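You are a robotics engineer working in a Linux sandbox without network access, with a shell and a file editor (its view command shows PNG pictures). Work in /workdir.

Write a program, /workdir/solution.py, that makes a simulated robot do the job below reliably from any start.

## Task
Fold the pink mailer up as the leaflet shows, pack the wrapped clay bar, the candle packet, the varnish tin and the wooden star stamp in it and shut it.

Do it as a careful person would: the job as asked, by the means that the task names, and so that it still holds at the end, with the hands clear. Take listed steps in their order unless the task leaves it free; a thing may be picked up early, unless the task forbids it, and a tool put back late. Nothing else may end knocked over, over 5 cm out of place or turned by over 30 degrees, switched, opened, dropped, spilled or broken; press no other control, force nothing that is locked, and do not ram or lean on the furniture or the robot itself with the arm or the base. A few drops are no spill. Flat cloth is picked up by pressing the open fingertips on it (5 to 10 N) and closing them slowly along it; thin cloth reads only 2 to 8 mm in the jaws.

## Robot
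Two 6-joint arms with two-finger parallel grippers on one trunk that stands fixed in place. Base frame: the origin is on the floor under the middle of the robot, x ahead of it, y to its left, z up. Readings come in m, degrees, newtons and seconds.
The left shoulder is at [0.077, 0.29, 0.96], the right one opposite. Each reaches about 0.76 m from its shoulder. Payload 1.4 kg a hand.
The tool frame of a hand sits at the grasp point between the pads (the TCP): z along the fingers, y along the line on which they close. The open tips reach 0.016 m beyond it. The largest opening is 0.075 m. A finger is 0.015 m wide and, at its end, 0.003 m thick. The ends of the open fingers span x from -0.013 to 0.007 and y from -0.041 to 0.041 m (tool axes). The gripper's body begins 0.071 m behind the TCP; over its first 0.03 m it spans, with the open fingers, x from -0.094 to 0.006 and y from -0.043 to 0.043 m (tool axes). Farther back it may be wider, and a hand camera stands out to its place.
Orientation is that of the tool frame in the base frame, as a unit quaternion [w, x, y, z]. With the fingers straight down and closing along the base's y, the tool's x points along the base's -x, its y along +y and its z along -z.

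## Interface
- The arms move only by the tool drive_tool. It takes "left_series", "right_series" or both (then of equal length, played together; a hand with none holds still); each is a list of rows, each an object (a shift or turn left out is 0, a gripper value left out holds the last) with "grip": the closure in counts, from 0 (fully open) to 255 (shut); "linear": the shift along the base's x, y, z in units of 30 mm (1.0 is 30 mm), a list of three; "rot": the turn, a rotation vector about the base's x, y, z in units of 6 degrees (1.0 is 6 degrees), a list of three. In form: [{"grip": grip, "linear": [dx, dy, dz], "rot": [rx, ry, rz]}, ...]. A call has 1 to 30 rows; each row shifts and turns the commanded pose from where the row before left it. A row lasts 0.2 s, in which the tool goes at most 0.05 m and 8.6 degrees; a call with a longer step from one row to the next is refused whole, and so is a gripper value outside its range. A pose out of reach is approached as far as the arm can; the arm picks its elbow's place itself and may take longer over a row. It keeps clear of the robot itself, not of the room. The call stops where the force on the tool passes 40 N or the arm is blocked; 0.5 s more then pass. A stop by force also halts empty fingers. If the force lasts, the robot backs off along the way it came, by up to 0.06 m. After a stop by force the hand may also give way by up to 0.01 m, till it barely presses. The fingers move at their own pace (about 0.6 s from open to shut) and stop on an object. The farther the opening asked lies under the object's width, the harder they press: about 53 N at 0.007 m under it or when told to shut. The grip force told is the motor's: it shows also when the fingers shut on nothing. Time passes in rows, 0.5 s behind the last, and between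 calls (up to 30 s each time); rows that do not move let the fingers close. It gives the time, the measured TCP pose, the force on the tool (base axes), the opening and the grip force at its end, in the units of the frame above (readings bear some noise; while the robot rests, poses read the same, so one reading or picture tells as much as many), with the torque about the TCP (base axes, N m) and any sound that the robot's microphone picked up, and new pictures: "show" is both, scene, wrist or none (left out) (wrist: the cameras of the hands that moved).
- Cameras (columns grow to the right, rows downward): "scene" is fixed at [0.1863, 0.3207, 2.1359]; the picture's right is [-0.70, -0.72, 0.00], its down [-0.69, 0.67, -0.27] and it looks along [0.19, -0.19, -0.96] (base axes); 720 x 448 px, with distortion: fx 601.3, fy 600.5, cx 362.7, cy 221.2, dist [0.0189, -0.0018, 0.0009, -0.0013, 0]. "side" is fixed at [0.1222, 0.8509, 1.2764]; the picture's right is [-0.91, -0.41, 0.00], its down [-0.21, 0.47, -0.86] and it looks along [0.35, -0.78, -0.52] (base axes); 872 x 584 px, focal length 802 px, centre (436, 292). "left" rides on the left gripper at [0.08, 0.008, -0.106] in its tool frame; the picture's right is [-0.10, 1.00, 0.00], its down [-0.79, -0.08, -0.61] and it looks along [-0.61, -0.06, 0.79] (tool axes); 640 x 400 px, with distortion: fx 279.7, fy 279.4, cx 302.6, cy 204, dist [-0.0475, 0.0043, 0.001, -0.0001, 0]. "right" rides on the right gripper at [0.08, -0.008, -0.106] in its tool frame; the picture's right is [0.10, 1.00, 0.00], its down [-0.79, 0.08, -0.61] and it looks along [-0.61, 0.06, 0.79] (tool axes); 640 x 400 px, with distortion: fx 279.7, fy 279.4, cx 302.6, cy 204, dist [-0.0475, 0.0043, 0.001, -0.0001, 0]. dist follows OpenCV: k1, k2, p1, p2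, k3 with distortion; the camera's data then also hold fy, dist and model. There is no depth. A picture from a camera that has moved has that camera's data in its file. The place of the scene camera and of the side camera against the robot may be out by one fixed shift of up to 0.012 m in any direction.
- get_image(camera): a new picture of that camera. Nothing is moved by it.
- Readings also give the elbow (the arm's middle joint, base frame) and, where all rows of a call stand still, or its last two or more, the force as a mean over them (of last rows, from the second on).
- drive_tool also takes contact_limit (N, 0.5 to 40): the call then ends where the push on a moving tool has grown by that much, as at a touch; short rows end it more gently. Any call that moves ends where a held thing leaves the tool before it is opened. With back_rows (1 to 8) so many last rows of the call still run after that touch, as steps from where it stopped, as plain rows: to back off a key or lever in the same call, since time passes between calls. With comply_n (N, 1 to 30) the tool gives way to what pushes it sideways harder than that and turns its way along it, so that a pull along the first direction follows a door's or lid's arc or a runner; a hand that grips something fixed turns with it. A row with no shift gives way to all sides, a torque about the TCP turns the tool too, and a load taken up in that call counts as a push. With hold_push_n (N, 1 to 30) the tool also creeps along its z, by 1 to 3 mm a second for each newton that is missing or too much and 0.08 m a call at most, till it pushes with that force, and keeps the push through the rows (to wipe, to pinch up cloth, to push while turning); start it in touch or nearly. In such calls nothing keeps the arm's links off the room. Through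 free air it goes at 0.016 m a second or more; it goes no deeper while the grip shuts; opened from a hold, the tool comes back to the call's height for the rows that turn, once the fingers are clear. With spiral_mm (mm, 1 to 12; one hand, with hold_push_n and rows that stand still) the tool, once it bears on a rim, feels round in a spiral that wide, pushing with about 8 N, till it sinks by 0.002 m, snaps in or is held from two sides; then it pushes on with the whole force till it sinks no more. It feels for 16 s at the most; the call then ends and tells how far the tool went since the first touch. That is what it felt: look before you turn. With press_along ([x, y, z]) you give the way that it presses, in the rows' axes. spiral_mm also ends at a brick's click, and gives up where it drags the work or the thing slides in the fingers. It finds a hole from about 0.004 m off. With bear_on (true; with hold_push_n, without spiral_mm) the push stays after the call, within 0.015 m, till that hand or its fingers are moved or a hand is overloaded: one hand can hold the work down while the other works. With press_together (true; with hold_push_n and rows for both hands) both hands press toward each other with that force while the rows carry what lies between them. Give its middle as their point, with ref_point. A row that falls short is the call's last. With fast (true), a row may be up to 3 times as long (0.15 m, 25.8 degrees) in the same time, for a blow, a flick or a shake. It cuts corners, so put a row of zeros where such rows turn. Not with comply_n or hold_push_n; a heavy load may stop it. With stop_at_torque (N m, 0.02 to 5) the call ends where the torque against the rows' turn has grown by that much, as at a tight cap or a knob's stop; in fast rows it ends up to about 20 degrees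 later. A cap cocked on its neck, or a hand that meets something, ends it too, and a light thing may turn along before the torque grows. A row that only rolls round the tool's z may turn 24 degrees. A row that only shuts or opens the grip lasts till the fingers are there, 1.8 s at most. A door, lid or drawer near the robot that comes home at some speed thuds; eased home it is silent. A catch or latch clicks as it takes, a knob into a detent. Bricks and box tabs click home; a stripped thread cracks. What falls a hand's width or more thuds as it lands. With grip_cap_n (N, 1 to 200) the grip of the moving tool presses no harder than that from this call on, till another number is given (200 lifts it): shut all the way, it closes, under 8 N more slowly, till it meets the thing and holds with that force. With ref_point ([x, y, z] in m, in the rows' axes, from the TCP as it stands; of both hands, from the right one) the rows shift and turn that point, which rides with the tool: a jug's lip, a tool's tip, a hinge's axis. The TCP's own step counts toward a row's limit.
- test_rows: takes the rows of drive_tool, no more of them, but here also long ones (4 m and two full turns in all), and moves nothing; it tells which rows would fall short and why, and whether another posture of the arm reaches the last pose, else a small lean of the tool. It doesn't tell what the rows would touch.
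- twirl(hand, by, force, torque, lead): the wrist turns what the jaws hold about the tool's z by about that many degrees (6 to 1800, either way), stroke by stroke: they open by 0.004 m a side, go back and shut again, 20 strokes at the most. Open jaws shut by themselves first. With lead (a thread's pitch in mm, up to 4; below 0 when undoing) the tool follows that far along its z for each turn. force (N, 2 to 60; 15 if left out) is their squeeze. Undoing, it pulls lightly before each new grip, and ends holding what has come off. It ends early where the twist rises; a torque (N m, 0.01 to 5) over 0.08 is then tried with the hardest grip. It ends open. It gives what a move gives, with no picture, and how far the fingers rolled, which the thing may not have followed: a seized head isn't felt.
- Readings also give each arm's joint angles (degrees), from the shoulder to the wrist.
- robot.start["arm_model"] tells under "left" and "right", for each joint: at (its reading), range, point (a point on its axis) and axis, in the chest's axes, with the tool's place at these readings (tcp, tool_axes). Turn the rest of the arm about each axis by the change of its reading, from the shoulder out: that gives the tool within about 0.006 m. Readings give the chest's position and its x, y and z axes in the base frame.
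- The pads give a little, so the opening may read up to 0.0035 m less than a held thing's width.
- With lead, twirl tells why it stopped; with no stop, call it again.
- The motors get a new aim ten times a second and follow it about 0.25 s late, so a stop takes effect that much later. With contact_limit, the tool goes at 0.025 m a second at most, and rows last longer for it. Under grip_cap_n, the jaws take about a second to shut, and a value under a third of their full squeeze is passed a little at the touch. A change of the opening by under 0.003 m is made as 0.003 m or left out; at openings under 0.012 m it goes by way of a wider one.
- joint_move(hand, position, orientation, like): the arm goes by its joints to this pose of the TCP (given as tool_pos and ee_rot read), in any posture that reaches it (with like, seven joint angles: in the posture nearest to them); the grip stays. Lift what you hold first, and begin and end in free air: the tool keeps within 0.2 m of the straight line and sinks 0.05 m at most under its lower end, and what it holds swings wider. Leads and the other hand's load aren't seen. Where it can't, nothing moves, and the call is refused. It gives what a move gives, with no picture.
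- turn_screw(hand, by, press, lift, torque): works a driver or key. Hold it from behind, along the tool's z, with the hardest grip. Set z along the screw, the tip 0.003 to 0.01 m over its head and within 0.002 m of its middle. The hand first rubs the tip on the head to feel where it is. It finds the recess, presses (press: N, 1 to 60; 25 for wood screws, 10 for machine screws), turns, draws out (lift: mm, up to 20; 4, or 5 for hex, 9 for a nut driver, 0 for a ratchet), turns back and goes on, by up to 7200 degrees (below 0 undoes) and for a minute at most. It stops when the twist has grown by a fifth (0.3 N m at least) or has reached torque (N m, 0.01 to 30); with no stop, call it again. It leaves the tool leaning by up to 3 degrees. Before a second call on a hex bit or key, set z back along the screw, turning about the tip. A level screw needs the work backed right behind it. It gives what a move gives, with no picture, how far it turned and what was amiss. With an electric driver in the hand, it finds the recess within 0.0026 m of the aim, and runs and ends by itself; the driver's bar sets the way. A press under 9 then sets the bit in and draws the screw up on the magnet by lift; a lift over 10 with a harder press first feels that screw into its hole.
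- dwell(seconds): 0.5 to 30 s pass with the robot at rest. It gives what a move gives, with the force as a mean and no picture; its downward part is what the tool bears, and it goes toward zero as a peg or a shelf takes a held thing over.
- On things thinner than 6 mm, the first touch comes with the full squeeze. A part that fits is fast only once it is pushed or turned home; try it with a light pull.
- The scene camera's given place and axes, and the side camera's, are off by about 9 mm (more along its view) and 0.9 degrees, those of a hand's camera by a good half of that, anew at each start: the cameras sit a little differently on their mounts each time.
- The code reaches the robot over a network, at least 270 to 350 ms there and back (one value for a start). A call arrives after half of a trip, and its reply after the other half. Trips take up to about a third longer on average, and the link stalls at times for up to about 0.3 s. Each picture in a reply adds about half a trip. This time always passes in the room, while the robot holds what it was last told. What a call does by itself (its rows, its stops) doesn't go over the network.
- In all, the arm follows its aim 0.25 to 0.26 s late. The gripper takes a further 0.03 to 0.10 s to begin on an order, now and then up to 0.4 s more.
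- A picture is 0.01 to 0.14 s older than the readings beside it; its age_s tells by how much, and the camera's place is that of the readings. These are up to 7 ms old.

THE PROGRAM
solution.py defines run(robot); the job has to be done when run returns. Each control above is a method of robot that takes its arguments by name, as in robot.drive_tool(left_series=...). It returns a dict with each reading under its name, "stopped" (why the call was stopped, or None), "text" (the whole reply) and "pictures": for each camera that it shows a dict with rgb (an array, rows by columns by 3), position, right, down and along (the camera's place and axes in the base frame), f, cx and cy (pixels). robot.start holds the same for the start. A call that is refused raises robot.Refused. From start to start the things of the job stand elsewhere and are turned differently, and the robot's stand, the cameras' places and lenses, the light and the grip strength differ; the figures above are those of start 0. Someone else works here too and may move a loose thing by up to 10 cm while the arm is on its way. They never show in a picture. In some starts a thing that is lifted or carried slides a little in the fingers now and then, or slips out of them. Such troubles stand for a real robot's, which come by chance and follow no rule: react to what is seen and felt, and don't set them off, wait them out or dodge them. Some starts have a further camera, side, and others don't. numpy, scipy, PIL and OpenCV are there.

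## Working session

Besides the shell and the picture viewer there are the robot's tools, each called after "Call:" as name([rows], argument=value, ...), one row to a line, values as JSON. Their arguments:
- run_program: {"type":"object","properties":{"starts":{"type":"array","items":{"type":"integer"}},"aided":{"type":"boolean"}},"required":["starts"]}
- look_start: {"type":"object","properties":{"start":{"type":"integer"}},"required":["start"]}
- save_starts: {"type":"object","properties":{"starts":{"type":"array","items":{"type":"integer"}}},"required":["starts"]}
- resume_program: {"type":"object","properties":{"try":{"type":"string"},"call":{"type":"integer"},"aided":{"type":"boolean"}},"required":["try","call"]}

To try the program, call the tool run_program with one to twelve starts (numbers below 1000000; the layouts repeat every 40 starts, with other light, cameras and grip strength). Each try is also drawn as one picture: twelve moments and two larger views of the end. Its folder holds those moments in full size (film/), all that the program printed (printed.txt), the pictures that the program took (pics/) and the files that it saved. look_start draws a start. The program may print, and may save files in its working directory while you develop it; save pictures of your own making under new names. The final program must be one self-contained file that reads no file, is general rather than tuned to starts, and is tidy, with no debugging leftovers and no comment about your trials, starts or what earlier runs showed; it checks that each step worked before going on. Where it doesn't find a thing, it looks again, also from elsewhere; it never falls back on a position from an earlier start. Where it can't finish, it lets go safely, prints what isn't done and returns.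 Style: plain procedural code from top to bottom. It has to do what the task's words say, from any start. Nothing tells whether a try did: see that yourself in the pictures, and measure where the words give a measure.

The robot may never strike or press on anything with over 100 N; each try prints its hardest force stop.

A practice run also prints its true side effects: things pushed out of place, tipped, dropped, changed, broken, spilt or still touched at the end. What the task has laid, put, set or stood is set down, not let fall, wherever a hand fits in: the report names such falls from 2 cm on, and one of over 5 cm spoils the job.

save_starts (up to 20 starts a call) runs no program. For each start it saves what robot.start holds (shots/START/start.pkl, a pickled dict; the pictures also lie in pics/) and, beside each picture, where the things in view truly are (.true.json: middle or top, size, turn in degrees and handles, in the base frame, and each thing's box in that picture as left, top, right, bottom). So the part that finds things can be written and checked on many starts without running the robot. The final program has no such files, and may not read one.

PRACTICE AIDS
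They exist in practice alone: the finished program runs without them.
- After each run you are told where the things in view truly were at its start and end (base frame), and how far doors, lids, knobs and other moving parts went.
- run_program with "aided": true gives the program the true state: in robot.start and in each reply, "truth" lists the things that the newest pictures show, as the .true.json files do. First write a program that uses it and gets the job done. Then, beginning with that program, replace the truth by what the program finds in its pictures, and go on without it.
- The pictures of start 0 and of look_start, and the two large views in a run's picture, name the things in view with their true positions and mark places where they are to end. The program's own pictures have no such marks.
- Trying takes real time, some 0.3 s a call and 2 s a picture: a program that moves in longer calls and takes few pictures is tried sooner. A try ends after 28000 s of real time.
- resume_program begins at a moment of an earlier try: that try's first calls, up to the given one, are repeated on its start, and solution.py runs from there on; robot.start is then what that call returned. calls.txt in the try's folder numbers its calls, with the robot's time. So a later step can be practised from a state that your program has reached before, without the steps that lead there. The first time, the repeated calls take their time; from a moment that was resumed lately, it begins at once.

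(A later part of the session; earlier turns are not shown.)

```bash
cd /workdir; ls; ls dev src; wc -l src/*.py dev/*.py
```

```text
ckpt
dev
pics
runs
shots
solution.py
src
start0
tmp
dev:
__pycache__
build.py
dry.py
e1.py
e2.py
e3.py
hooks.py
lib.py
mosaic.py
off.py
sol.py
t1.py
t10.py
t11.py
t12.py
t13.py
t2.py
t3.py
t4.py
t5.py
t6.py
t7.py
t8.py
t9.py
vis.py

src:
a_core.py
a_shape.py
b_see.py
c_survey.py
d_fold.py
   320 src/a_core.py
    29 src/a_shape.py
   228 src/b_see.py
    72 src/c_survey.py
   304 src/d_fold.py
     6 dev/build.py
    45 dev/dry.py
    13 dev/e1.py
     9 dev/e2.py
    13 dev/e3.py
    79 dev/hooks.py
   139 dev/lib.py
    14 dev/mosaic.py
    11 dev/off.py
   953 dev/sol.py
    13 dev/t1.py
     5 dev/t10.py
    24 dev/t11.py
    16 dev/t12.py
    10 dev/t13.py
     9 dev/t2.py
    36 dev/t3.py
    23 dev/t4.py
    11 dev/t5.py
    22 dev/t6.py
     8 dev/t7.py
     9 dev/t8.py
    14 dev/t9.py
    74 dev/vis.py
  2509 total
```

```bash
cd /workdir; cat src/a_core.py; cat src/a_shape.py
```

```text
"""Fold the pink mailer, pack the four things in it and shut it.

Lengths are in millimetres and angles in degrees throughout. The mailer's own frame has its
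origin on the table under the middle of its floor, x to its right wall and y to its lid.
"""
import cv2
import numpy as np

HANDS = ("left", "right")
TABLE = 740.0
CARD = 3.0
UP = np.array([0.0, 0.0, 1.0])
S = {}


class GiveUp(Exception):
    """The job cannot go on; the text says what is not done."""


# ---------------------------------------------------------------- rotations

def turn(vector):
    return cv2.Rodrigues(np.radians(np.asarray(vector, float)))[0]


def turn_of(matrix):
    return np.degrees(cv2.Rodrigues(np.ascontiguousarray(matrix))[0].ravel())


def about_z(angle):
    return turn([0, 0, angle])


def wrap(angle):
    return (angle + 180) % 360 - 180


def unit(v):
    return np.asarray(v, float) / np.linalg.norm(v)


def square_up(matrix):
    u, _, v = np.linalg.svd(matrix)
    return u @ v


def from_quaternion(q):
    sine = np.linalg.norm(q[1:])
    return turn(np.array(q[1:]) / max(sine, 1e-9) * 2 * np.degrees(np.arctan2(sine, q[0])))


def to_quaternion(matrix):
    v = np.radians(turn_of(matrix))
    angle = max(np.linalg.norm(v), 1e-9)
    return [float(np.cos(angle / 2))] + [float(x) for x in v / angle * np.sin(angle / 2)]


def attitude(heading, pitch=0.0, roll=0.0):
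    """Fingers down, heels to the heading; pitch swings the tips there, roll swings them to its left."""
    return about_z(heading) @ turn([roll, 0, 0]) @ turn([0, -pitch, 0]) @ np.diag([-1.0, 1.0, -1.0])


# ---------------------------------------------------------------- the arms

JOINTS = [0, 1, 3, 4, 5, 6]
STIFFNESS = np.array([80.0, 80.0, 80.0, 10.0, 10.0, 10.0])       # N m per radian
DEAD_BAND = np.array([0.25, 1.3, 0.9, 0.9, 0.75, 0.55])          # lag that friction causes
SAG = np.array([0.0, 0.07, 0.1, 0.6, 0.6, 0.0])                  # degrees per N m of weight
LINK_MASS = np.array([1.47, 0.98, 0.47, 0.4, 0.6])
TIP = np.array([0.0, 0.0, 16.0])
OPEN = 75.0
# Calibration: joint offsets, turn and shift of the base, turn and shift of the hand's camera.
CAL_SPREAD = np.array([1.2, 1.2, 0.8, 2.8, 1.2, 4.0, 0.5, 0.8, 1.0, 7, 5, 2, 0.35, 0.35, 0.35, 5, 5, 5])


def read_joints(hand):
    """The joint angles, refined with the finer reading of the tool's pose."""
    reply = S["reply"]
    place = np.array(reply[hand + "_tool_pos"]) * 1000
    q = np.array(reply[hand + "_joint angles"])[JOINTS]
    finer = solve(S[hand], place, from_quaternion(reply[hand + "_ee_rot"]), q)[0]
    return q + np.clip(finer - q, -0.05, 0.05)


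def set_up_arms(robot):
    S.clear()
    S.update(robot=robot, reply=robot.start)
    chest = np.array(robot.start["chest position"]) * 1000
    for hand in HANDS:
        model = robot.start["arm_model"][hand]
        axis = np.array(model["axis"])[JOINTS]
        S[hand] = arm = dict(
            at=np.array(model["at"])[JOINTS], limits=np.array(model["range"])[JOINTS],
            point=np.array(model["point"])[JOINTS] * 1000 + chest,
            axis=axis / np.linalg.norm(axis, axis=1)[:, None],
            tcp=np.array(model["tcp"]) * 1000 + chest, axes=square_up(np.array(model["tool_axes"]).T),
            cal=np.zeros(18), dead=DEAD_BAND.copy(), bias=np.zeros(6), drag=np.zeros(6),
            push=np.zeros(6), width=OPEN, lags=[])
        arm["q"] = read_joints(hand)
        arm["sent"] = chain(arm, arm["q"])[:2]
        lens = robot.start["pictures"][hand]
        place, axes = arm["sent"]
        arm["mount"] = (axes.T @ (np.array(lens["position"]) * 1000 - place),
                        axes.T @ square_up(np.c_[lens["right"], lens["down"], lens["along"]]))


def chain(arm, q):
    """Place and axes of the TCP by the arm's model, and a point on each joint with its axis."""
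    axes, shift = np.eye(3), np.zeros(3)
    points, lines = np.empty((6, 3)), np.empty((6, 3))
    for i in range(6):
        points[i], lines[i] = axes @ arm["point"][i] + shift, axes @ arm["axis"][i]
        axes = axes @ turn(arm["axis"][i] * (q[i] - arm["at"][i]))
        shift = points[i] - axes @ arm["point"][i]
    return axes @ arm["tcp"] + shift, axes @ arm["axes"], points, lines


def solve(arm, place, axes, q):
    """Joint angles near q that put the model's TCP there, and by how much they miss."""
    q = np.array(q, float)
    for _ in range(40):
        p, a, points, lines = chain(arm, q)
        miss = np.r_[place - p, np.radians(turn_of(axes @ a.T)) * 200]
        if np.linalg.norm(miss) < 0.01:
            break
        jacobian = np.vstack([np.cross(lines, p - points).T, lines.T * 200])
        step = jacobian.T @ np.linalg.solve(jacobian @ jacobian.T + 4 * np.eye(6), miss)
        q += np.degrees(step * min(1, 0.3 / np.abs(step).max()))
    return q, np.linalg.norm(miss)


def sag(arm, q):
    _, axes, p, lines = chain(arm, q)
    centres = np.array([(p[1] + p[2]) / 2, (p[2] + p[3]) / 2, (p[3] + p[4]) / 2, p[4], p[5] + 20 * axes[:, 2]])
    torque = np.zeros(6)
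    for j in range(1, 5):
        lever = LINK_MASS[j - 1:] @ (centres[j - 1:] - p[j]) / 1000
        torque[j] = 9.81 * (lever[0] * lines[j, 1] - lever[1] * lines[j, 0])
    return SAG * torque


BASE_PIVOT = np.array([430.0, 0.0, TABLE])


def true_pose(arm, q, cal=None):
    """Where the fingertips truly are at these readings, and the tool's axes."""
    cal = arm["cal"] if cal is None else cal
    place, axes = chain(arm, q + cal[:6] + sag(arm, q))[:2]
    base = turn(cal[6:9])
    return base @ (place + axes @ TIP - BASE_PIVOT) + BASE_PIVOT + cal[9:12], base @ axes


def camera_pose(arm, q, cal=None):
    cal = arm["cal"] if cal is None else cal
    tip, axes = true_pose(arm, q, cal)
    return tip + axes @ (arm["mount"][0] + cal[15:18] - TIP), axes @ turn(cal[12:15]) @ arm["mount"][1]


def joints_for(arm, tip, axes, near=None):
    """The readings at which the fingertips are truly there, and the room left to the joints' ends."""
    cal = arm["cal"]
    base = turn(cal[6:9])
    axes = base.T @ axes
    place = base.T @ (tip - BASE_PIVOT - cal[9:12]) + BASE_PIVOT - axes @ TIP
    if near is None:
        wrist = place - axes @ [44.0, 0.0, 166.0] - arm["point"][0]
        bearing = np.degrees(np.arctan2(wrist[1], wrist[0]))
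        heel = np.degrees(np.arctan2(-axes[1, 0], -axes[0, 0]))
        near = np.array([bearing * arm["axis"][0, 2], 45.0, 95.0, 30.0, 90.0, 0.0])
        near[5] = -wrap(heel - bearing) * arm["axis"][0, 2]
    q, miss = solve(arm, place, axes, near)
    q = q - cal[:6] - sag(arm, q - cal[:6])
    room = np.minimum(q - arm["limits"][:, 0], arm["limits"][:, 1] - q)
    room[2] -= 12
    return q, room.min() if miss < 0.1 else -90.0


def tip_now(hand):
    return true_pose(S[hand], read_joints(hand))


def tip_meant(hand):
    return true_pose(S[hand], S[hand]["q"])


# ---------------------------------------------------------------- moving

def to(tip=None, axes=None, width=None, push=(0, 0, 0), free=False, step=None):
    """A waypoint: place of the fingertips, tool axes, opening, and the force that the tips are to exert
    (with the torque about them, where there are six numbers).

    A free waypoint is approached by the joints rather than along a line; step is its own pace."""
    return dict(tip=tip, axes=axes, width=width, push=np.r_[push, np.zeros(6 - len(push))], free=free, step=step)


def yield_of(arm, q, push):
    """How far the joints give under a force at the fingertips."""
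    place, axes, points, lines = chain(arm, q)
    return np.degrees((np.cross(lines, place + axes @ TIP - points) @ push[:3] + lines @ push[3:]) / 1000 / STIFFNESS)


def plan_leg(arm, start, goal, count):
    """The rows of one leg: joint angles, force and opening for each."""
    q, push, width = start
    tip, axes = true_pose(arm, q)
    end_tip = tip if goal["tip"] is None else np.asarray(goal["tip"], float)
    end_axes = axes if goal["axes"] is None else goal["axes"]
    width = width if goal["width"] is None else goal["width"]
    swing = turn_of(end_axes @ axes.T)
    end_q, room = joints_for(arm, end_tip, end_axes, None if goal["free"] else q)
    rows = []
    for k in np.arange(1, count + 1) / count:
        if goal["free"]:
            now = q + (end_q - q) * k
        else:
            now, left = joints_for(arm, tip + (end_tip - tip) * k, turn(swing * k) @ axes, rows[-1][0] if rows else q)
            room = min(room, left)
        rows.append((now, push + (goal["push"] - push) * k, width))
    if room < 0:
        raise GiveUp("a pose that the job needs is out of reach")
    return rows


def leg_length(arm, start, goal, step, swing):
    poses = [true_pose(arm, start[0])] + [true_pose(arm, row[0]) for row in plan_leg(arm, start, goal, 3)]
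    far = max(np.linalg.norm(b[0] - a[0]) for a, b in zip(poses, poses[1:])) * 3
    wide = max(np.linalg.norm(turn_of(b[1] @ a[1].T)) for a, b in zip(poses, poses[1:])) * 3
    firm = np.linalg.norm((goal["push"] - start[1])[:3]) / 4
    return int(np.ceil(max(far / (goal["step"] or step), wide / swing, firm, 1) - 1e-6))


def move(left=None, right=None, step=30.0, swing=7.0, rest=0, show=None, **options):
    """Take one or both hands through their waypoints together; step and swing are the pace of a row."""
    ways = {hand: way if isinstance(way, list) else [way]
            for hand, way in zip(HANDS, (left, right)) if way is not None}
    plans = {hand: [(S[hand]["q"], S[hand]["push"], S[hand]["width"])] for hand in ways}
    for leg in range(max(map(len, ways.values()))):
        goals = {hand: way[leg] if leg < len(way) else to(push=way[-1]["push"]) for hand, way in ways.items()}
        count = max(leg_length(S[hand], plans[hand][-1], goals[hand], step, swing) for hand in ways)
        for hand in ways:
            plans[hand] += plan_leg(S[hand], plans[hand][-1], goals[hand], count)
    aims = {hand: [aim_for(S[hand], *row) for row in plan[1:] + plan[-1:] * rest] for hand, plan in plans.items()}
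    return send(aims, show, **options)


def aim_for(arm, q, push, width):
    """The pose to command so that the soft joints come to q against friction and the force."""
    arm["drag"] = np.clip(arm["drag"] + (q - arm["q"]) / 0.15, -1, 1)
    arm.update(q=q, push=push, width=width)
    aim = q + arm["drag"] * arm["dead"] + arm["bias"] + yield_of(arm, q, push)
    arm["aim"] = np.clip(aim, arm["limits"][:, 0] + 0.5, arm["limits"][:, 1] - 0.5)
    return chain(arm, arm["aim"])[:2] + (width,)


def send(aims, show=None, **options):
    series = {hand: [] for hand in aims}
    for poses in zip(*aims.values()):
        steps = [(place - S[hand]["sent"][0], turn_of(axes @ S[hand]["sent"][1].T))
                 for hand, (place, axes, _) in zip(aims, poses)]
        parts = int(max(max(np.linalg.norm(d) / 49.5, np.linalg.norm(r) / 8.5) for d, r in steps)) + 1
        for hand, (place, axes, width), (d, r) in zip(aims, poses, steps):
            series[hand] += [dict(linear=(d / parts / 30).tolist(), rot=(r / parts / 6).tolist(),
                                  grip=int(round(255 * (1 - width / OPEN))))] * parts
            S[hand]["sent"] = (place, axes)
    total = len(next(iter(series.values())))
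    for first in range(0, total, 30):
        extra = dict(show=show) if show and first + 30 >= total else {}
        reply = call("drive_tool", **{hand + "_series": rows[first:first + 30] for hand, rows in series.items()}, **extra, **options)
        if reply["stopped"] or "out of reach" in reply["text"]:
            for hand in HANDS:
                take_stock(hand)
            return False
    return True


def call(name, **arguments):
    reply = getattr(S["robot"], name)(**arguments)
    if "clock" in reply:
        S["reply"] = reply
    return reply


def take_stock(hand):
    """After a move that was cut short, go on from where the arm is."""
    arm = S[hand]
    arm.update(q=read_joints(hand), push=np.zeros(6), drag=np.zeros(6))
    arm["sent"] = chain(arm, arm["q"])[:2]


def anchor(hand):
    """Set the commanded pose outright, in free air, so that the rows count from a known place."""
    arm = S[hand]
    place, axes = chain(arm, arm["q"])[:2]
    like = np.insert(arm["q"], 2, 0.0).tolist()
    call("joint_move", hand=hand, position=(place / 1000).tolist(), orientation=to_quaternion(axes), like=like)
    arm.update(sent=(place, axes), aim=arm["q"].copy(), drag=np.zeros(6))


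def learn_friction(hand):
    """Refit each joint's lag from the moves that ended in free air."""
    arm = S[hand]
    arm["lags"].append((arm["drag"].copy(), arm["aim"] - read_joints(hand)))
    drag, lag = (np.array(x) for x in zip(*arm["lags"][-24:]))
    for j in range(6):
        sure = np.abs(drag[:, j]) > 0.99
        rows = np.vstack([np.c_[drag[sure, j], np.ones(sure.sum())], np.eye(2)])
        arm["dead"][j], arm["bias"][j] = np.linalg.lstsq(rows, np.r_[lag[sure, j], DEAD_BAND[j], 0], rcond=None)[0]


def give_of(arm, q):
    """How far the fingertips give way for each newton, as a matrix."""
    place, axes, points, lines = chain(arm, q)
    levers = np.cross(lines, place + axes @ TIP - points)
    return levers.T @ (levers / STIFFNESS[:, None]) / 1000


def force_short(hand):
    """The further force that would bring the fingertips to where they are meant to be."""
    arm = S[hand]
    return np.linalg.solve(give_of(arm, arm["q"]) + 1.5 * np.eye(3), tip_meant(hand)[0] - tip_now(hand)[0])


# ---------------------------------------------------------------- the room that an arm takes up

def beads(start, end, first, last, count):
    """A row of balls, each as place and radius."""
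    return np.linspace([*start, first], [*end, last], count)


# In the tool's axes, from the fingertips: the gripper with its camera, and one finger at the middle.
GRIPPER = np.vstack([beads((-44, 0, -182), (-44, 0, -120), 32, 32, 3), beads((-5, 0, -150), (80, 0, -126), 9, 18, 4)]
                    + [beads((x, -30, -102), (x, 30, -102), 17, 17, 3) for x in (-80, -44, -8)])
FINGER = np.vstack([beads((0, 2, -5), (-4, 10, -72), 5, 12, 6), beads((-22, 4, -30), (-84, 9, -76), 6, 11, 5)])


def balls(arm, q, width, cal=None):
    """The arm as balls: upper arm, forearm, wrist, gripper and fingers."""
    place, axes, p, lines = chain(arm, q)
    forearm = unit(p[3] - p[2])
    bend = p[2] + 72 * turn(-42 * lines[2]) @ forearm
    out = np.sign(lines[4] @ (p[4] - p[5])) * lines[4]
    hand = np.vstack([GRIPPER, FINGER + [0, width / 2, 0, 0], FINGER * [1, -1, 1, 1] - [0, width / 2, 0, 0]])
    hand[:, :3] = place + (hand[:, :3] + TIP) @ axes.T
    return np.vstack([beads(p[1], p[2], 42, 42, 6), beads(bend, p[3], 40, 34, 7),
                      beads(p[3], p[4] - 40 * out, 34, 34, 3), beads(p[4] + 10 * out, p[4] + 28 * out, 36, 36, 2), hand])


def gap_between(a, b):
    return np.linalg.norm(a[:, None, :3] - b[None, :, :3], axis=2) - a[:, None, 3] - b[None, :, 3]
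```

```bash
cd /workdir; cat src/d_fold.py
```

```text
# ---------------------------------------------------------------- handling the card

CORNER = np.array([6.0, 0.0, 0.0])      # the corner of the shut fingertips that leads when they are pitched


def other(hand):
    return HANDS[1 - HANDS.index(hand)]


def work_with(hand):
    """The steps are written for the left hand; for the right one the mailer's frame is mirrored."""
    S["mirror"] = SIDE[hand]
    return hand, other(hand)


def at(x, y, z):
    return placed(S["box"], [S["mirror"] * x, y, z])


def along(x, y, z):
    return about_z(S["box"][2]) @ np.array([S["mirror"] * x, y, z], float)


def facing(heading, pitch=0.0, roll=0.0):
    return attitude(S["box"][2] + 90 + S["mirror"] * (heading - 90), pitch, S["mirror"] * roll)


def leaning(outward, lean, pitch, away=(1, 0, 0)):
    """Jaws across a crease, the heels pointing away along it, the hand leaning outward from it."""
    lengthwise = np.cross(outward, UP)
    return turn(-lean * lengthwise) @ attitude(bearing(np.sign(lengthwise @ away) * lengthwise), pitch)


def touch(point, axes, push=(0, 0, 0), part=CORNER, width=0.0, **manner):
    """A waypoint that brings a given part of the fingertips to a point."""
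    return to(np.asarray(point, float) - axes @ part, axes, width, push, **manner)


def distance(hand, point):
    return np.linalg.norm((point - S[hand]["point"][0])[:2])


def at_ease(hand, point):
    """The most upright attitude in which the arm reaches a point near the table with room to spare."""
    return attitude(bearing(point - S[hand]["point"][0]), max(8.0, (distance(hand, point) - 410) / 4.5))


def drive(hand, way, **pace):
    return move(**{hand: way}, **pace)


PRESS_SPOTS = np.array([(side * x, y, CARD) for side in (1, -1) for x, y in (
    (195, 30), (195, -30), (170, 0), (125, 35), (125, -35), (118, 85), (118, -85), (110, 180), (60, 200), (50, 250),
    (0, 250), (60, 140), (60, -90), (30, -90), (70, 0))])


def slide_blank(goal):
    """Press on the blank with both hands and carry it toward a pose, by one stroke."""
    box = S["box"]
    change = np.r_[goal[:2] - box[:2], wrap(goal[2] - box[2])]
    change /= np.ceil(max(abs(change[2]) / 65, 0.01))
    paths = np.array([placed(box + change * k, PRESS_SPOTS) for k in np.linspace(0, 1, 7)]).swapaxes(0, 1)
    usable = {hand: [path for path in paths if path[:, 0].min() > max(S["edge"] + 25, 290)
                     and max(distance(hand, p) for p in path) < 600] for hand in HANDS}
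    pair = max(((a, b) for a in usable["left"] for b in usable["right"]), key=lambda ab: (ab[0] - ab[1])[:, 1].min())
    ways, lifts = {}, {}
    for hand, path in zip(HANDS, pair):
        axes = at_ease(hand, max(path, key=lambda p: distance(hand, p)))
        drag = [2.6 * unit(b - a + 1e-6) - 7 * UP for a, b in zip(path, path[1:])]
        lifts[hand] = touch(path[0] + 60 * UP, axes, free=True)
        ways[hand] = ([touch(path[0] + 8 * UP, axes), touch(path[0], axes, -UP, step=2.5), touch(path[0], axes, -7 * UP), touch(path[0], axes, drag[0])]
                      + [touch(p, axes, f) for p, f in zip(path[1:], drag)]
                      + [touch(path[-1], axes, -4 * UP), touch(path[-1] + 6 * UP, axes), touch(path[-1] + 70 * UP, axes)])
    move(**lifts, step=45, swing=8)
    move(**ways, step=14, rest=2)
    S["box"] = box + change


def crease_torque(angle, length):
    """N mm that it takes to bend a fresh crease of this length so far."""
    return length / 186 * min(8 * angle, 70 + 2.2 * angle)


def ray(outward, angle):
    """The direction of a flap that has been raised by an angle, and the way that its end then moves."""
    c, s = np.cos(np.radians(angle)), np.sin(np.radians(angle))
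    return c * outward + s * UP, c * UP - s * outward


def hold_down(hand, spot, axes, force=18.0):
    drive(hand, touch(spot + 80 * UP, axes, free=True), step=45, swing=8)
    drive(hand, [touch(spot + 8 * UP, axes), touch(spot, axes, -UP, step=2.5), touch(spot, axes, -force * UP)], step=20)


def let_go(hand):
    tip = tip_meant(hand)[0]
    drive(hand, [to(tip, push=-3 * UP), to(tip + 8 * UP), to(tip + 80 * UP)], step=20)


def astray(hand):
    return tip_now(hand)[0] - tip_meant(hand)[0]


def scoop(hand, edge, outward, width=50.0):
    """Get a finger under the cut edge of a long flat flap; gives the means to place that finger, or None.

    One corner of the pad lifts the edge by friction. The finger then rocks about that corner till its
    other corner hangs below the card, leans back and slips in."""
    lengthwise = np.cross(outward, UP)
    side = np.sign(lengthwise[0])

    def finger(point, pitch, lean, push=(0, 0, 0), skew=0.0, **manner):
        axes = turn(-lean * lengthwise) @ attitude(bearing(side * lengthwise) - side * skew, pitch)
        return touch(point, axes, push, np.array([-7.0, side * width / 2, 0.0]), width, **manner)
    start, press = edge + 8 * outward, -4 * outward
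    drive(hand, finger(start + 40 * UP, -2, 10, skew=16, free=True), step=45, swing=8)
    drive(hand, [finger(start + 8 * UP, -2, 10, skew=16), finger(start, -2, 10, -UP, 16, step=2),
                 finger(edge - outward, -2, 10, press - UP, 16, step=1.5), finger(edge - outward, -2, 10, press - 7 * UP, 16)])
    edge = edge + (np.clip(astray(hand) @ outward, -5, 5) - 1) * outward
    rep('seat', hand)
    top = edge + 24 * UP - 1.5 * outward
    drive(hand, [finger(edge + UP, -2, 10, press, 16, step=0.7), finger(top, -2, 7, press, 16, step=5),
                 finger(top, 32, 7, press, 16), finger(top + UP, 32, 22, press)], swing=4)
    rep('top', hand)
    if astray(hand) @ outward < -10:
        drive(hand, finger(top + 25 * outward + 20 * UP, 32, 22))
        return None
    drive(hand, [finger(top + 2 * UP, 32, 45, press / 2), finger(top - 12 * outward + 12 * UP, 32, 50, press / 4, step=5)], swing=5)
    return finger


def astride(hinge, outward, angle, reach, pitch, width, push=(0, 0, 0), **manner):
    """A waypoint for the jaws on either side of a flap that stands at an angle."""
    return to(hinge + reach * ray(outward, angle)[0], leaning(outward, 90 - angle, pitch), width, push, **manner)


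def by_lid(wall, lid, torque=0.0, press=0.0, width=0.0, depth=66.0, **manner):
    """A waypoint for the jaws on tuck and lid, which then bend the back wall like a rod.

    wall and lid are their angles to the table, torque is what the wall's crease takes."""
    out = along(0, 1, 0)
    (radial, onward), rod = ray(out, wall), (162 - depth) * ray(out, lid)[0]
    own = np.sign(lid - wall) * crease_torque(abs(lid - wall), 164)
    force = (torque - own) / 59 * onward - press * radial
    return to(at(0, 56.5, 1.5) + 59 * radial + rod, leaning(out, 90 - lid, 28), width,
              np.r_[force, np.cross(force, rod) + own * np.cross(out, UP)], **manner)


def by_front(hand, angle, torque=0.0, press=0.0, width=0.0, lift=0.0, x=0.0, **manner):
    """A waypoint for the jaws on the front wall."""
    out, hinge = along(0, -1, 0), at(x, -56.5, 1.5 + lift)
    return to(hinge + 14 * ray(out, angle)[0], leaning(out, 90 - angle, 36, hinge - S[hand]["point"][0]), width,
              np.r_[-press * UP, torque * np.cross(out, UP)], **manner)


def raise_long_walls(hand, helper):
    back, out = at(0, 56.5, 1.5), along(0, 1, 0)
    finger = scoop(hand, at(-30, 277.4, -0.5), out)
    drive(hand, [finger(at(-30, 56.5, 1.5) + 200 * ray(out, a)[0], 32, 52, 0.7 * ray(out, a)[1]) for a in (15, 25)]
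          + [by_lid(28, 42, 60, width=50, depth=30), by_lid(28, 42, 60, width=50)], step=15)
    rep('deep', hand, pic='side', save='a0')
    drive(hand, by_lid(30, 42, 120), rest=3)
    rep('pinch', hand, pic='side')
    for a in (50, 75, 100):
        drive(hand, by_lid(a, a - 5, crease_torque(a, 186), 3), swing=5, rest=1)
        rep(f'{a}', hand, helper, pic='side', save=f'a{a}')
    drive(hand, [by_lid(75, 75, 150, 3), by_lid(55, 55, 0, 1)], swing=5)
    let_go(helper)
    checkpoint('lid')
    front_wall(hand, helper)


def front_wall(hand, helper):
    back, out = at(0, 56.5, 1.5), along(0, 1, 0)
    drive(helper, astride(back, -out, 24, 215, 36, 60, free=True), step=45)
    drive(hand, by_lid(22, 22, -30, 1), swing=5, rest=1)
    rep('tilt', hand, pic='side', save='b0')
    drive(helper, astride(back, -out, 24, 127, 36, 60), step=20)
    drive(helper, to(width=0), rest=3)
    rep('pinch2', helper, pic='side', save='b1')
    move(**{hand: [by_lid(30, 25), by_lid(38, 28, 0, 1), by_lid(40, 28, 0, 1)],
            helper: [by_front(helper, 45, 120, lift=28), by_front(helper, 60, 190, lift=5), by_front(helper, 70, 220, 4, step=3)]}, step=15)
    for a in (110, 135, 143):
        drive(helper, by_front(helper, a, crease_torque(a, 186) + 35 * max(0, a - 132), np.interp(a, [110, 143], [7, 11])), swing=5, rest=1)
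        rep(f'{a}', hand, helper, pic='side', save=f'b{a}')
    drive(helper, [by_front(helper, 110, 150, 7), by_front(helper, 80, 0, 8)], swing=5)
    for b, lid, torque, press in ((65, 55, 120, 3), (90, 68, 240, 6), (112, 76, 300, 8), (130, 80, 330, 9), (146, 82, 720, 10)):
        drive(hand, by_lid(b, lid, torque, press), step=10, swing=5, rest=1)
        rep(f'{b}', hand, helper, pic='side', save=f'c{b}')
    drive(hand, [by_lid(138, 84, 330, 5), by_lid(125, 84, 200, 4), by_lid(105, 86, 100, 3), by_lid(88, 88, 0, 1)], step=10, swing=5)
    rep('up', hand, helper, pic='side')
    move(**{hand: to(width=40), helper: to(width=40)}, rest=2)
    move(**{hand: by_lid(86, 76, width=40, depth=-25), helper: by_front(helper, 80, width=40, lift=80)})


def turn_box(hand, goal):
    """Take the box by its front wall and slide it to a pose."""
    start = S["box"]
    drive(hand, [by_front(hand, 82, width=50, lift=110, free=True), by_front(hand, 82, width=50, lift=8)])
    drive(hand, to(width=0), rest=3)
    way = []
    for k in np.linspace(0, 1, 7)[1:]:
        S["box"] = start + k * np.r_[goal[:2] - start[:2], wrap(goal[2] - start[2])]
        way.append(by_front(hand, 84, lift=9))
    drive(hand, way, step=15, swing=5, rest=2)
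    rep('turned', hand, pic='side')
    drive(hand, to(width=40), rest=2)
    drive(hand, by_front(hand, 84, width=40, lift=90))


def hold_by_front(hand):
    drive(hand, [by_front(hand, 82, width=50, lift=110, x=35, free=True), by_front(hand, 82, width=50, lift=8, x=35)])
    drive(hand, to(width=0), rest=3)
    drive(hand, by_front(hand, 90, 60, 14, lift=8, x=35), rest=1)


def fold_ear(hand, end):
    """Push the left ear of the front (-1) or back (1) wall round, till it springs back to square."""
    out = along(-1, 0, 0)
    upward, inward = ray(along(0, end, 0), 80)
    hinge = at(-90, 56.5 * end, 1.5) + 25 * upward

    def tip(angle, force=0.0, off=6.0, reach=38.0):
        c, s = np.cos(np.radians(angle)), np.sin(np.radians(angle))
        radial, onward = c * out + s * inward, c * inward - s * out
        axes = leaning(out, np.interp(angle, [0, 150], [38, 28]), np.interp(angle, [0, 150], [20, 18 + 18 * end]))
        return to(hinge + reach * radial - off * onward, axes, 0, force * onward)
    start = tip(0, off=36, reach=42)
    drive(hand, to(start["tip"] + 50 * out + 90 * UP, start["axes"], 0, free=True), step=45)
    drive(hand, [to(start["tip"] + 30 * out + 15 * UP), start])
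    for angles in ((0, 20, 40, 60, 80, 100, 120, 135, 148, 158),):
        drive(hand, [tip(a, crease_torque(a, 55) / 38) for a in angles], step=8, rest=1)
        rep(f'ear {angles[-1]}', hand, pic='side scene', save=f'e{end}_{angles[-1]}')
    drive(hand, [tip(130, 1.3), tip(112, 0.7), tip(90), tip(80, off=18)], step=12)
    drive(hand, to(tip_meant(hand)[0] + 90 * UP + 30 * out))
    rep('ear', pic='scene')


def nudge_wall(hand, end):
    """Push the front (-1) or back (1) wall upright again, near its left corner."""
    out = along(-1, 0, 0)
    axes, inward = leaning(out, 66, 22), along(0, -end, 0)
    drive(hand, to(at(-190, 96 * end, 100), axes, 0, free=True), step=45)
    drive(hand, [to(at(-130, 96 * end, 45)), to(at(-76, 96 * end, 28)), to(at(-76, 65 * end, 30), push=5 * inward, step=6)], rest=1)
    rep('nudge', hand, pic='side scene', save=f'n{end}')
    drive(hand, [to(at(-76, 90 * end, 30), step=5), to(at(-130, 96 * end, 45)), to(at(-190, 96 * end, 100))])


def clamp_ears(hand):
    """Take both ears of a side in one light pinch and slide it down, which draws both long walls upright."""
    axes = leaning(along(-1, 0, 0), 0, 22)
    drive(hand, [to(at(-90, 2, 110), axes, 36, free=True), to(at(-90, 2, 16), step=20)], rest=1)
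    drive(hand, to(width=0), rest=6, grip_cap_n=5)
    rep(f'light {S["reply"][hand + "_grasp_force"]}', hand, pic='scene')
    drive(hand, to(at(-90, 2, 4), push=-12 * UP, step=2), rest=2)
    rep(f'down {S["reply"][hand + "_grasp_force"]}', hand, pic='scene')
    drive(hand, to(push=-16 * UP), rest=3, grip_cap_n=200)
    rep(f'firm {S["reply"][hand + "_grasp_force"]}', hand, pic='scene side', save='clamp')


def roll_side(hand):
    out = along(-1, 0, 0)
    hinge = at(-93.3, 0, 1.5)
    finger = scoop(hand, at(-217, 7, -0.5), out)
    rep('under', hand, pic='side', save='s0')
    drive(hand, [finger(hinge + 108 * ray(out, a)[0], 30, 52, 0.7 * ray(out, a)[1]) for a in (25, 35)]
          + [astride(hinge, out, 45, 75, 22, 50)], step=12)
    drive(hand, to(width=0), rest=3)
    rep('pinch', hand, pic='side', save='s1')
    drive(hand, [astride(hinge, out, a, 75, 22, 0, crease_torque(a, 112) / 59 * ray(out, a)[1]) for a in (60, 72, 82)], swing=5, rest=1)
    rep('upright', hand, pic='side scene', save='s2')
    drive(hand, astride(hinge, out, 58, 75, 22, 0), swing=5)
    drive(hand, to(width=40), rest=2)
    drive(hand, astride(hinge, out, 55, 155, 22, 40))
    rep('set', hand, pic='side', save='s3')
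    checkpoint('set')
    roll_over(hand)


def roll_over(hand):
    out = along(-1, 0, 0)
    hinge = at(-93.3, 0, 0)

    def jaws(outer, inner, push=(0, 0), **manner):
        """Both fingertips are given by their way inward from the wall's foot and their height."""
        span = np.subtract(inner, outer)
        middle = np.add(inner, outer) / 2
        return to(hinge - middle[0] * out + middle[1] * UP, leaning(out, bearing(span), 20), np.linalg.norm(span),
                  push[1] * UP - push[0] * out, **manner)
    drive(hand, [jaws((-150, 90), (-125, 145)), jaws((-125, 20), (-100, 75)), jaws((-90, 18), (-65, 73))])
    for way in ([jaws((-60, 20), (-32, 80), (1, 0.5)), jaws((-28, 28), (4, 94), (1.5, 0))],
                [jaws((-12, 30), (26, 94), (2, -1)), jaws((-2, 32), (42, 87), (2, -2))],
                [jaws((-2, 40), (47, 76), (1.5, -3)), jaws((-2, 44), (47, 63), (1, -3))],
                [jaws((-2, 44), (47, 52), (0, -3)), jaws((-2, 38), (45, 38), (0, -4))],
                [jaws((-2, 26), (41, 26), (0, -5)), jaws((-2, 17), (36, 17), (0, -5))],
                [jaws((-2, 15), (26, 15), (0, -4))]):
        drive(hand, way, step=5, swing=4, rest=2)
        rep('roll', hand, pic='side scene', save=f'r{D["n"]}')
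    drive(hand, jaws((3, 15), (3.01, 15), (0, -2)), rest=5)
    rep('shut', hand, pic='side scene', save=f'r{D["n"]}')
    drive(hand, jaws((-10, 18), (17, 18)), rest=2)
    drive(hand, jaws((-10, 120), (17, 120)))
```

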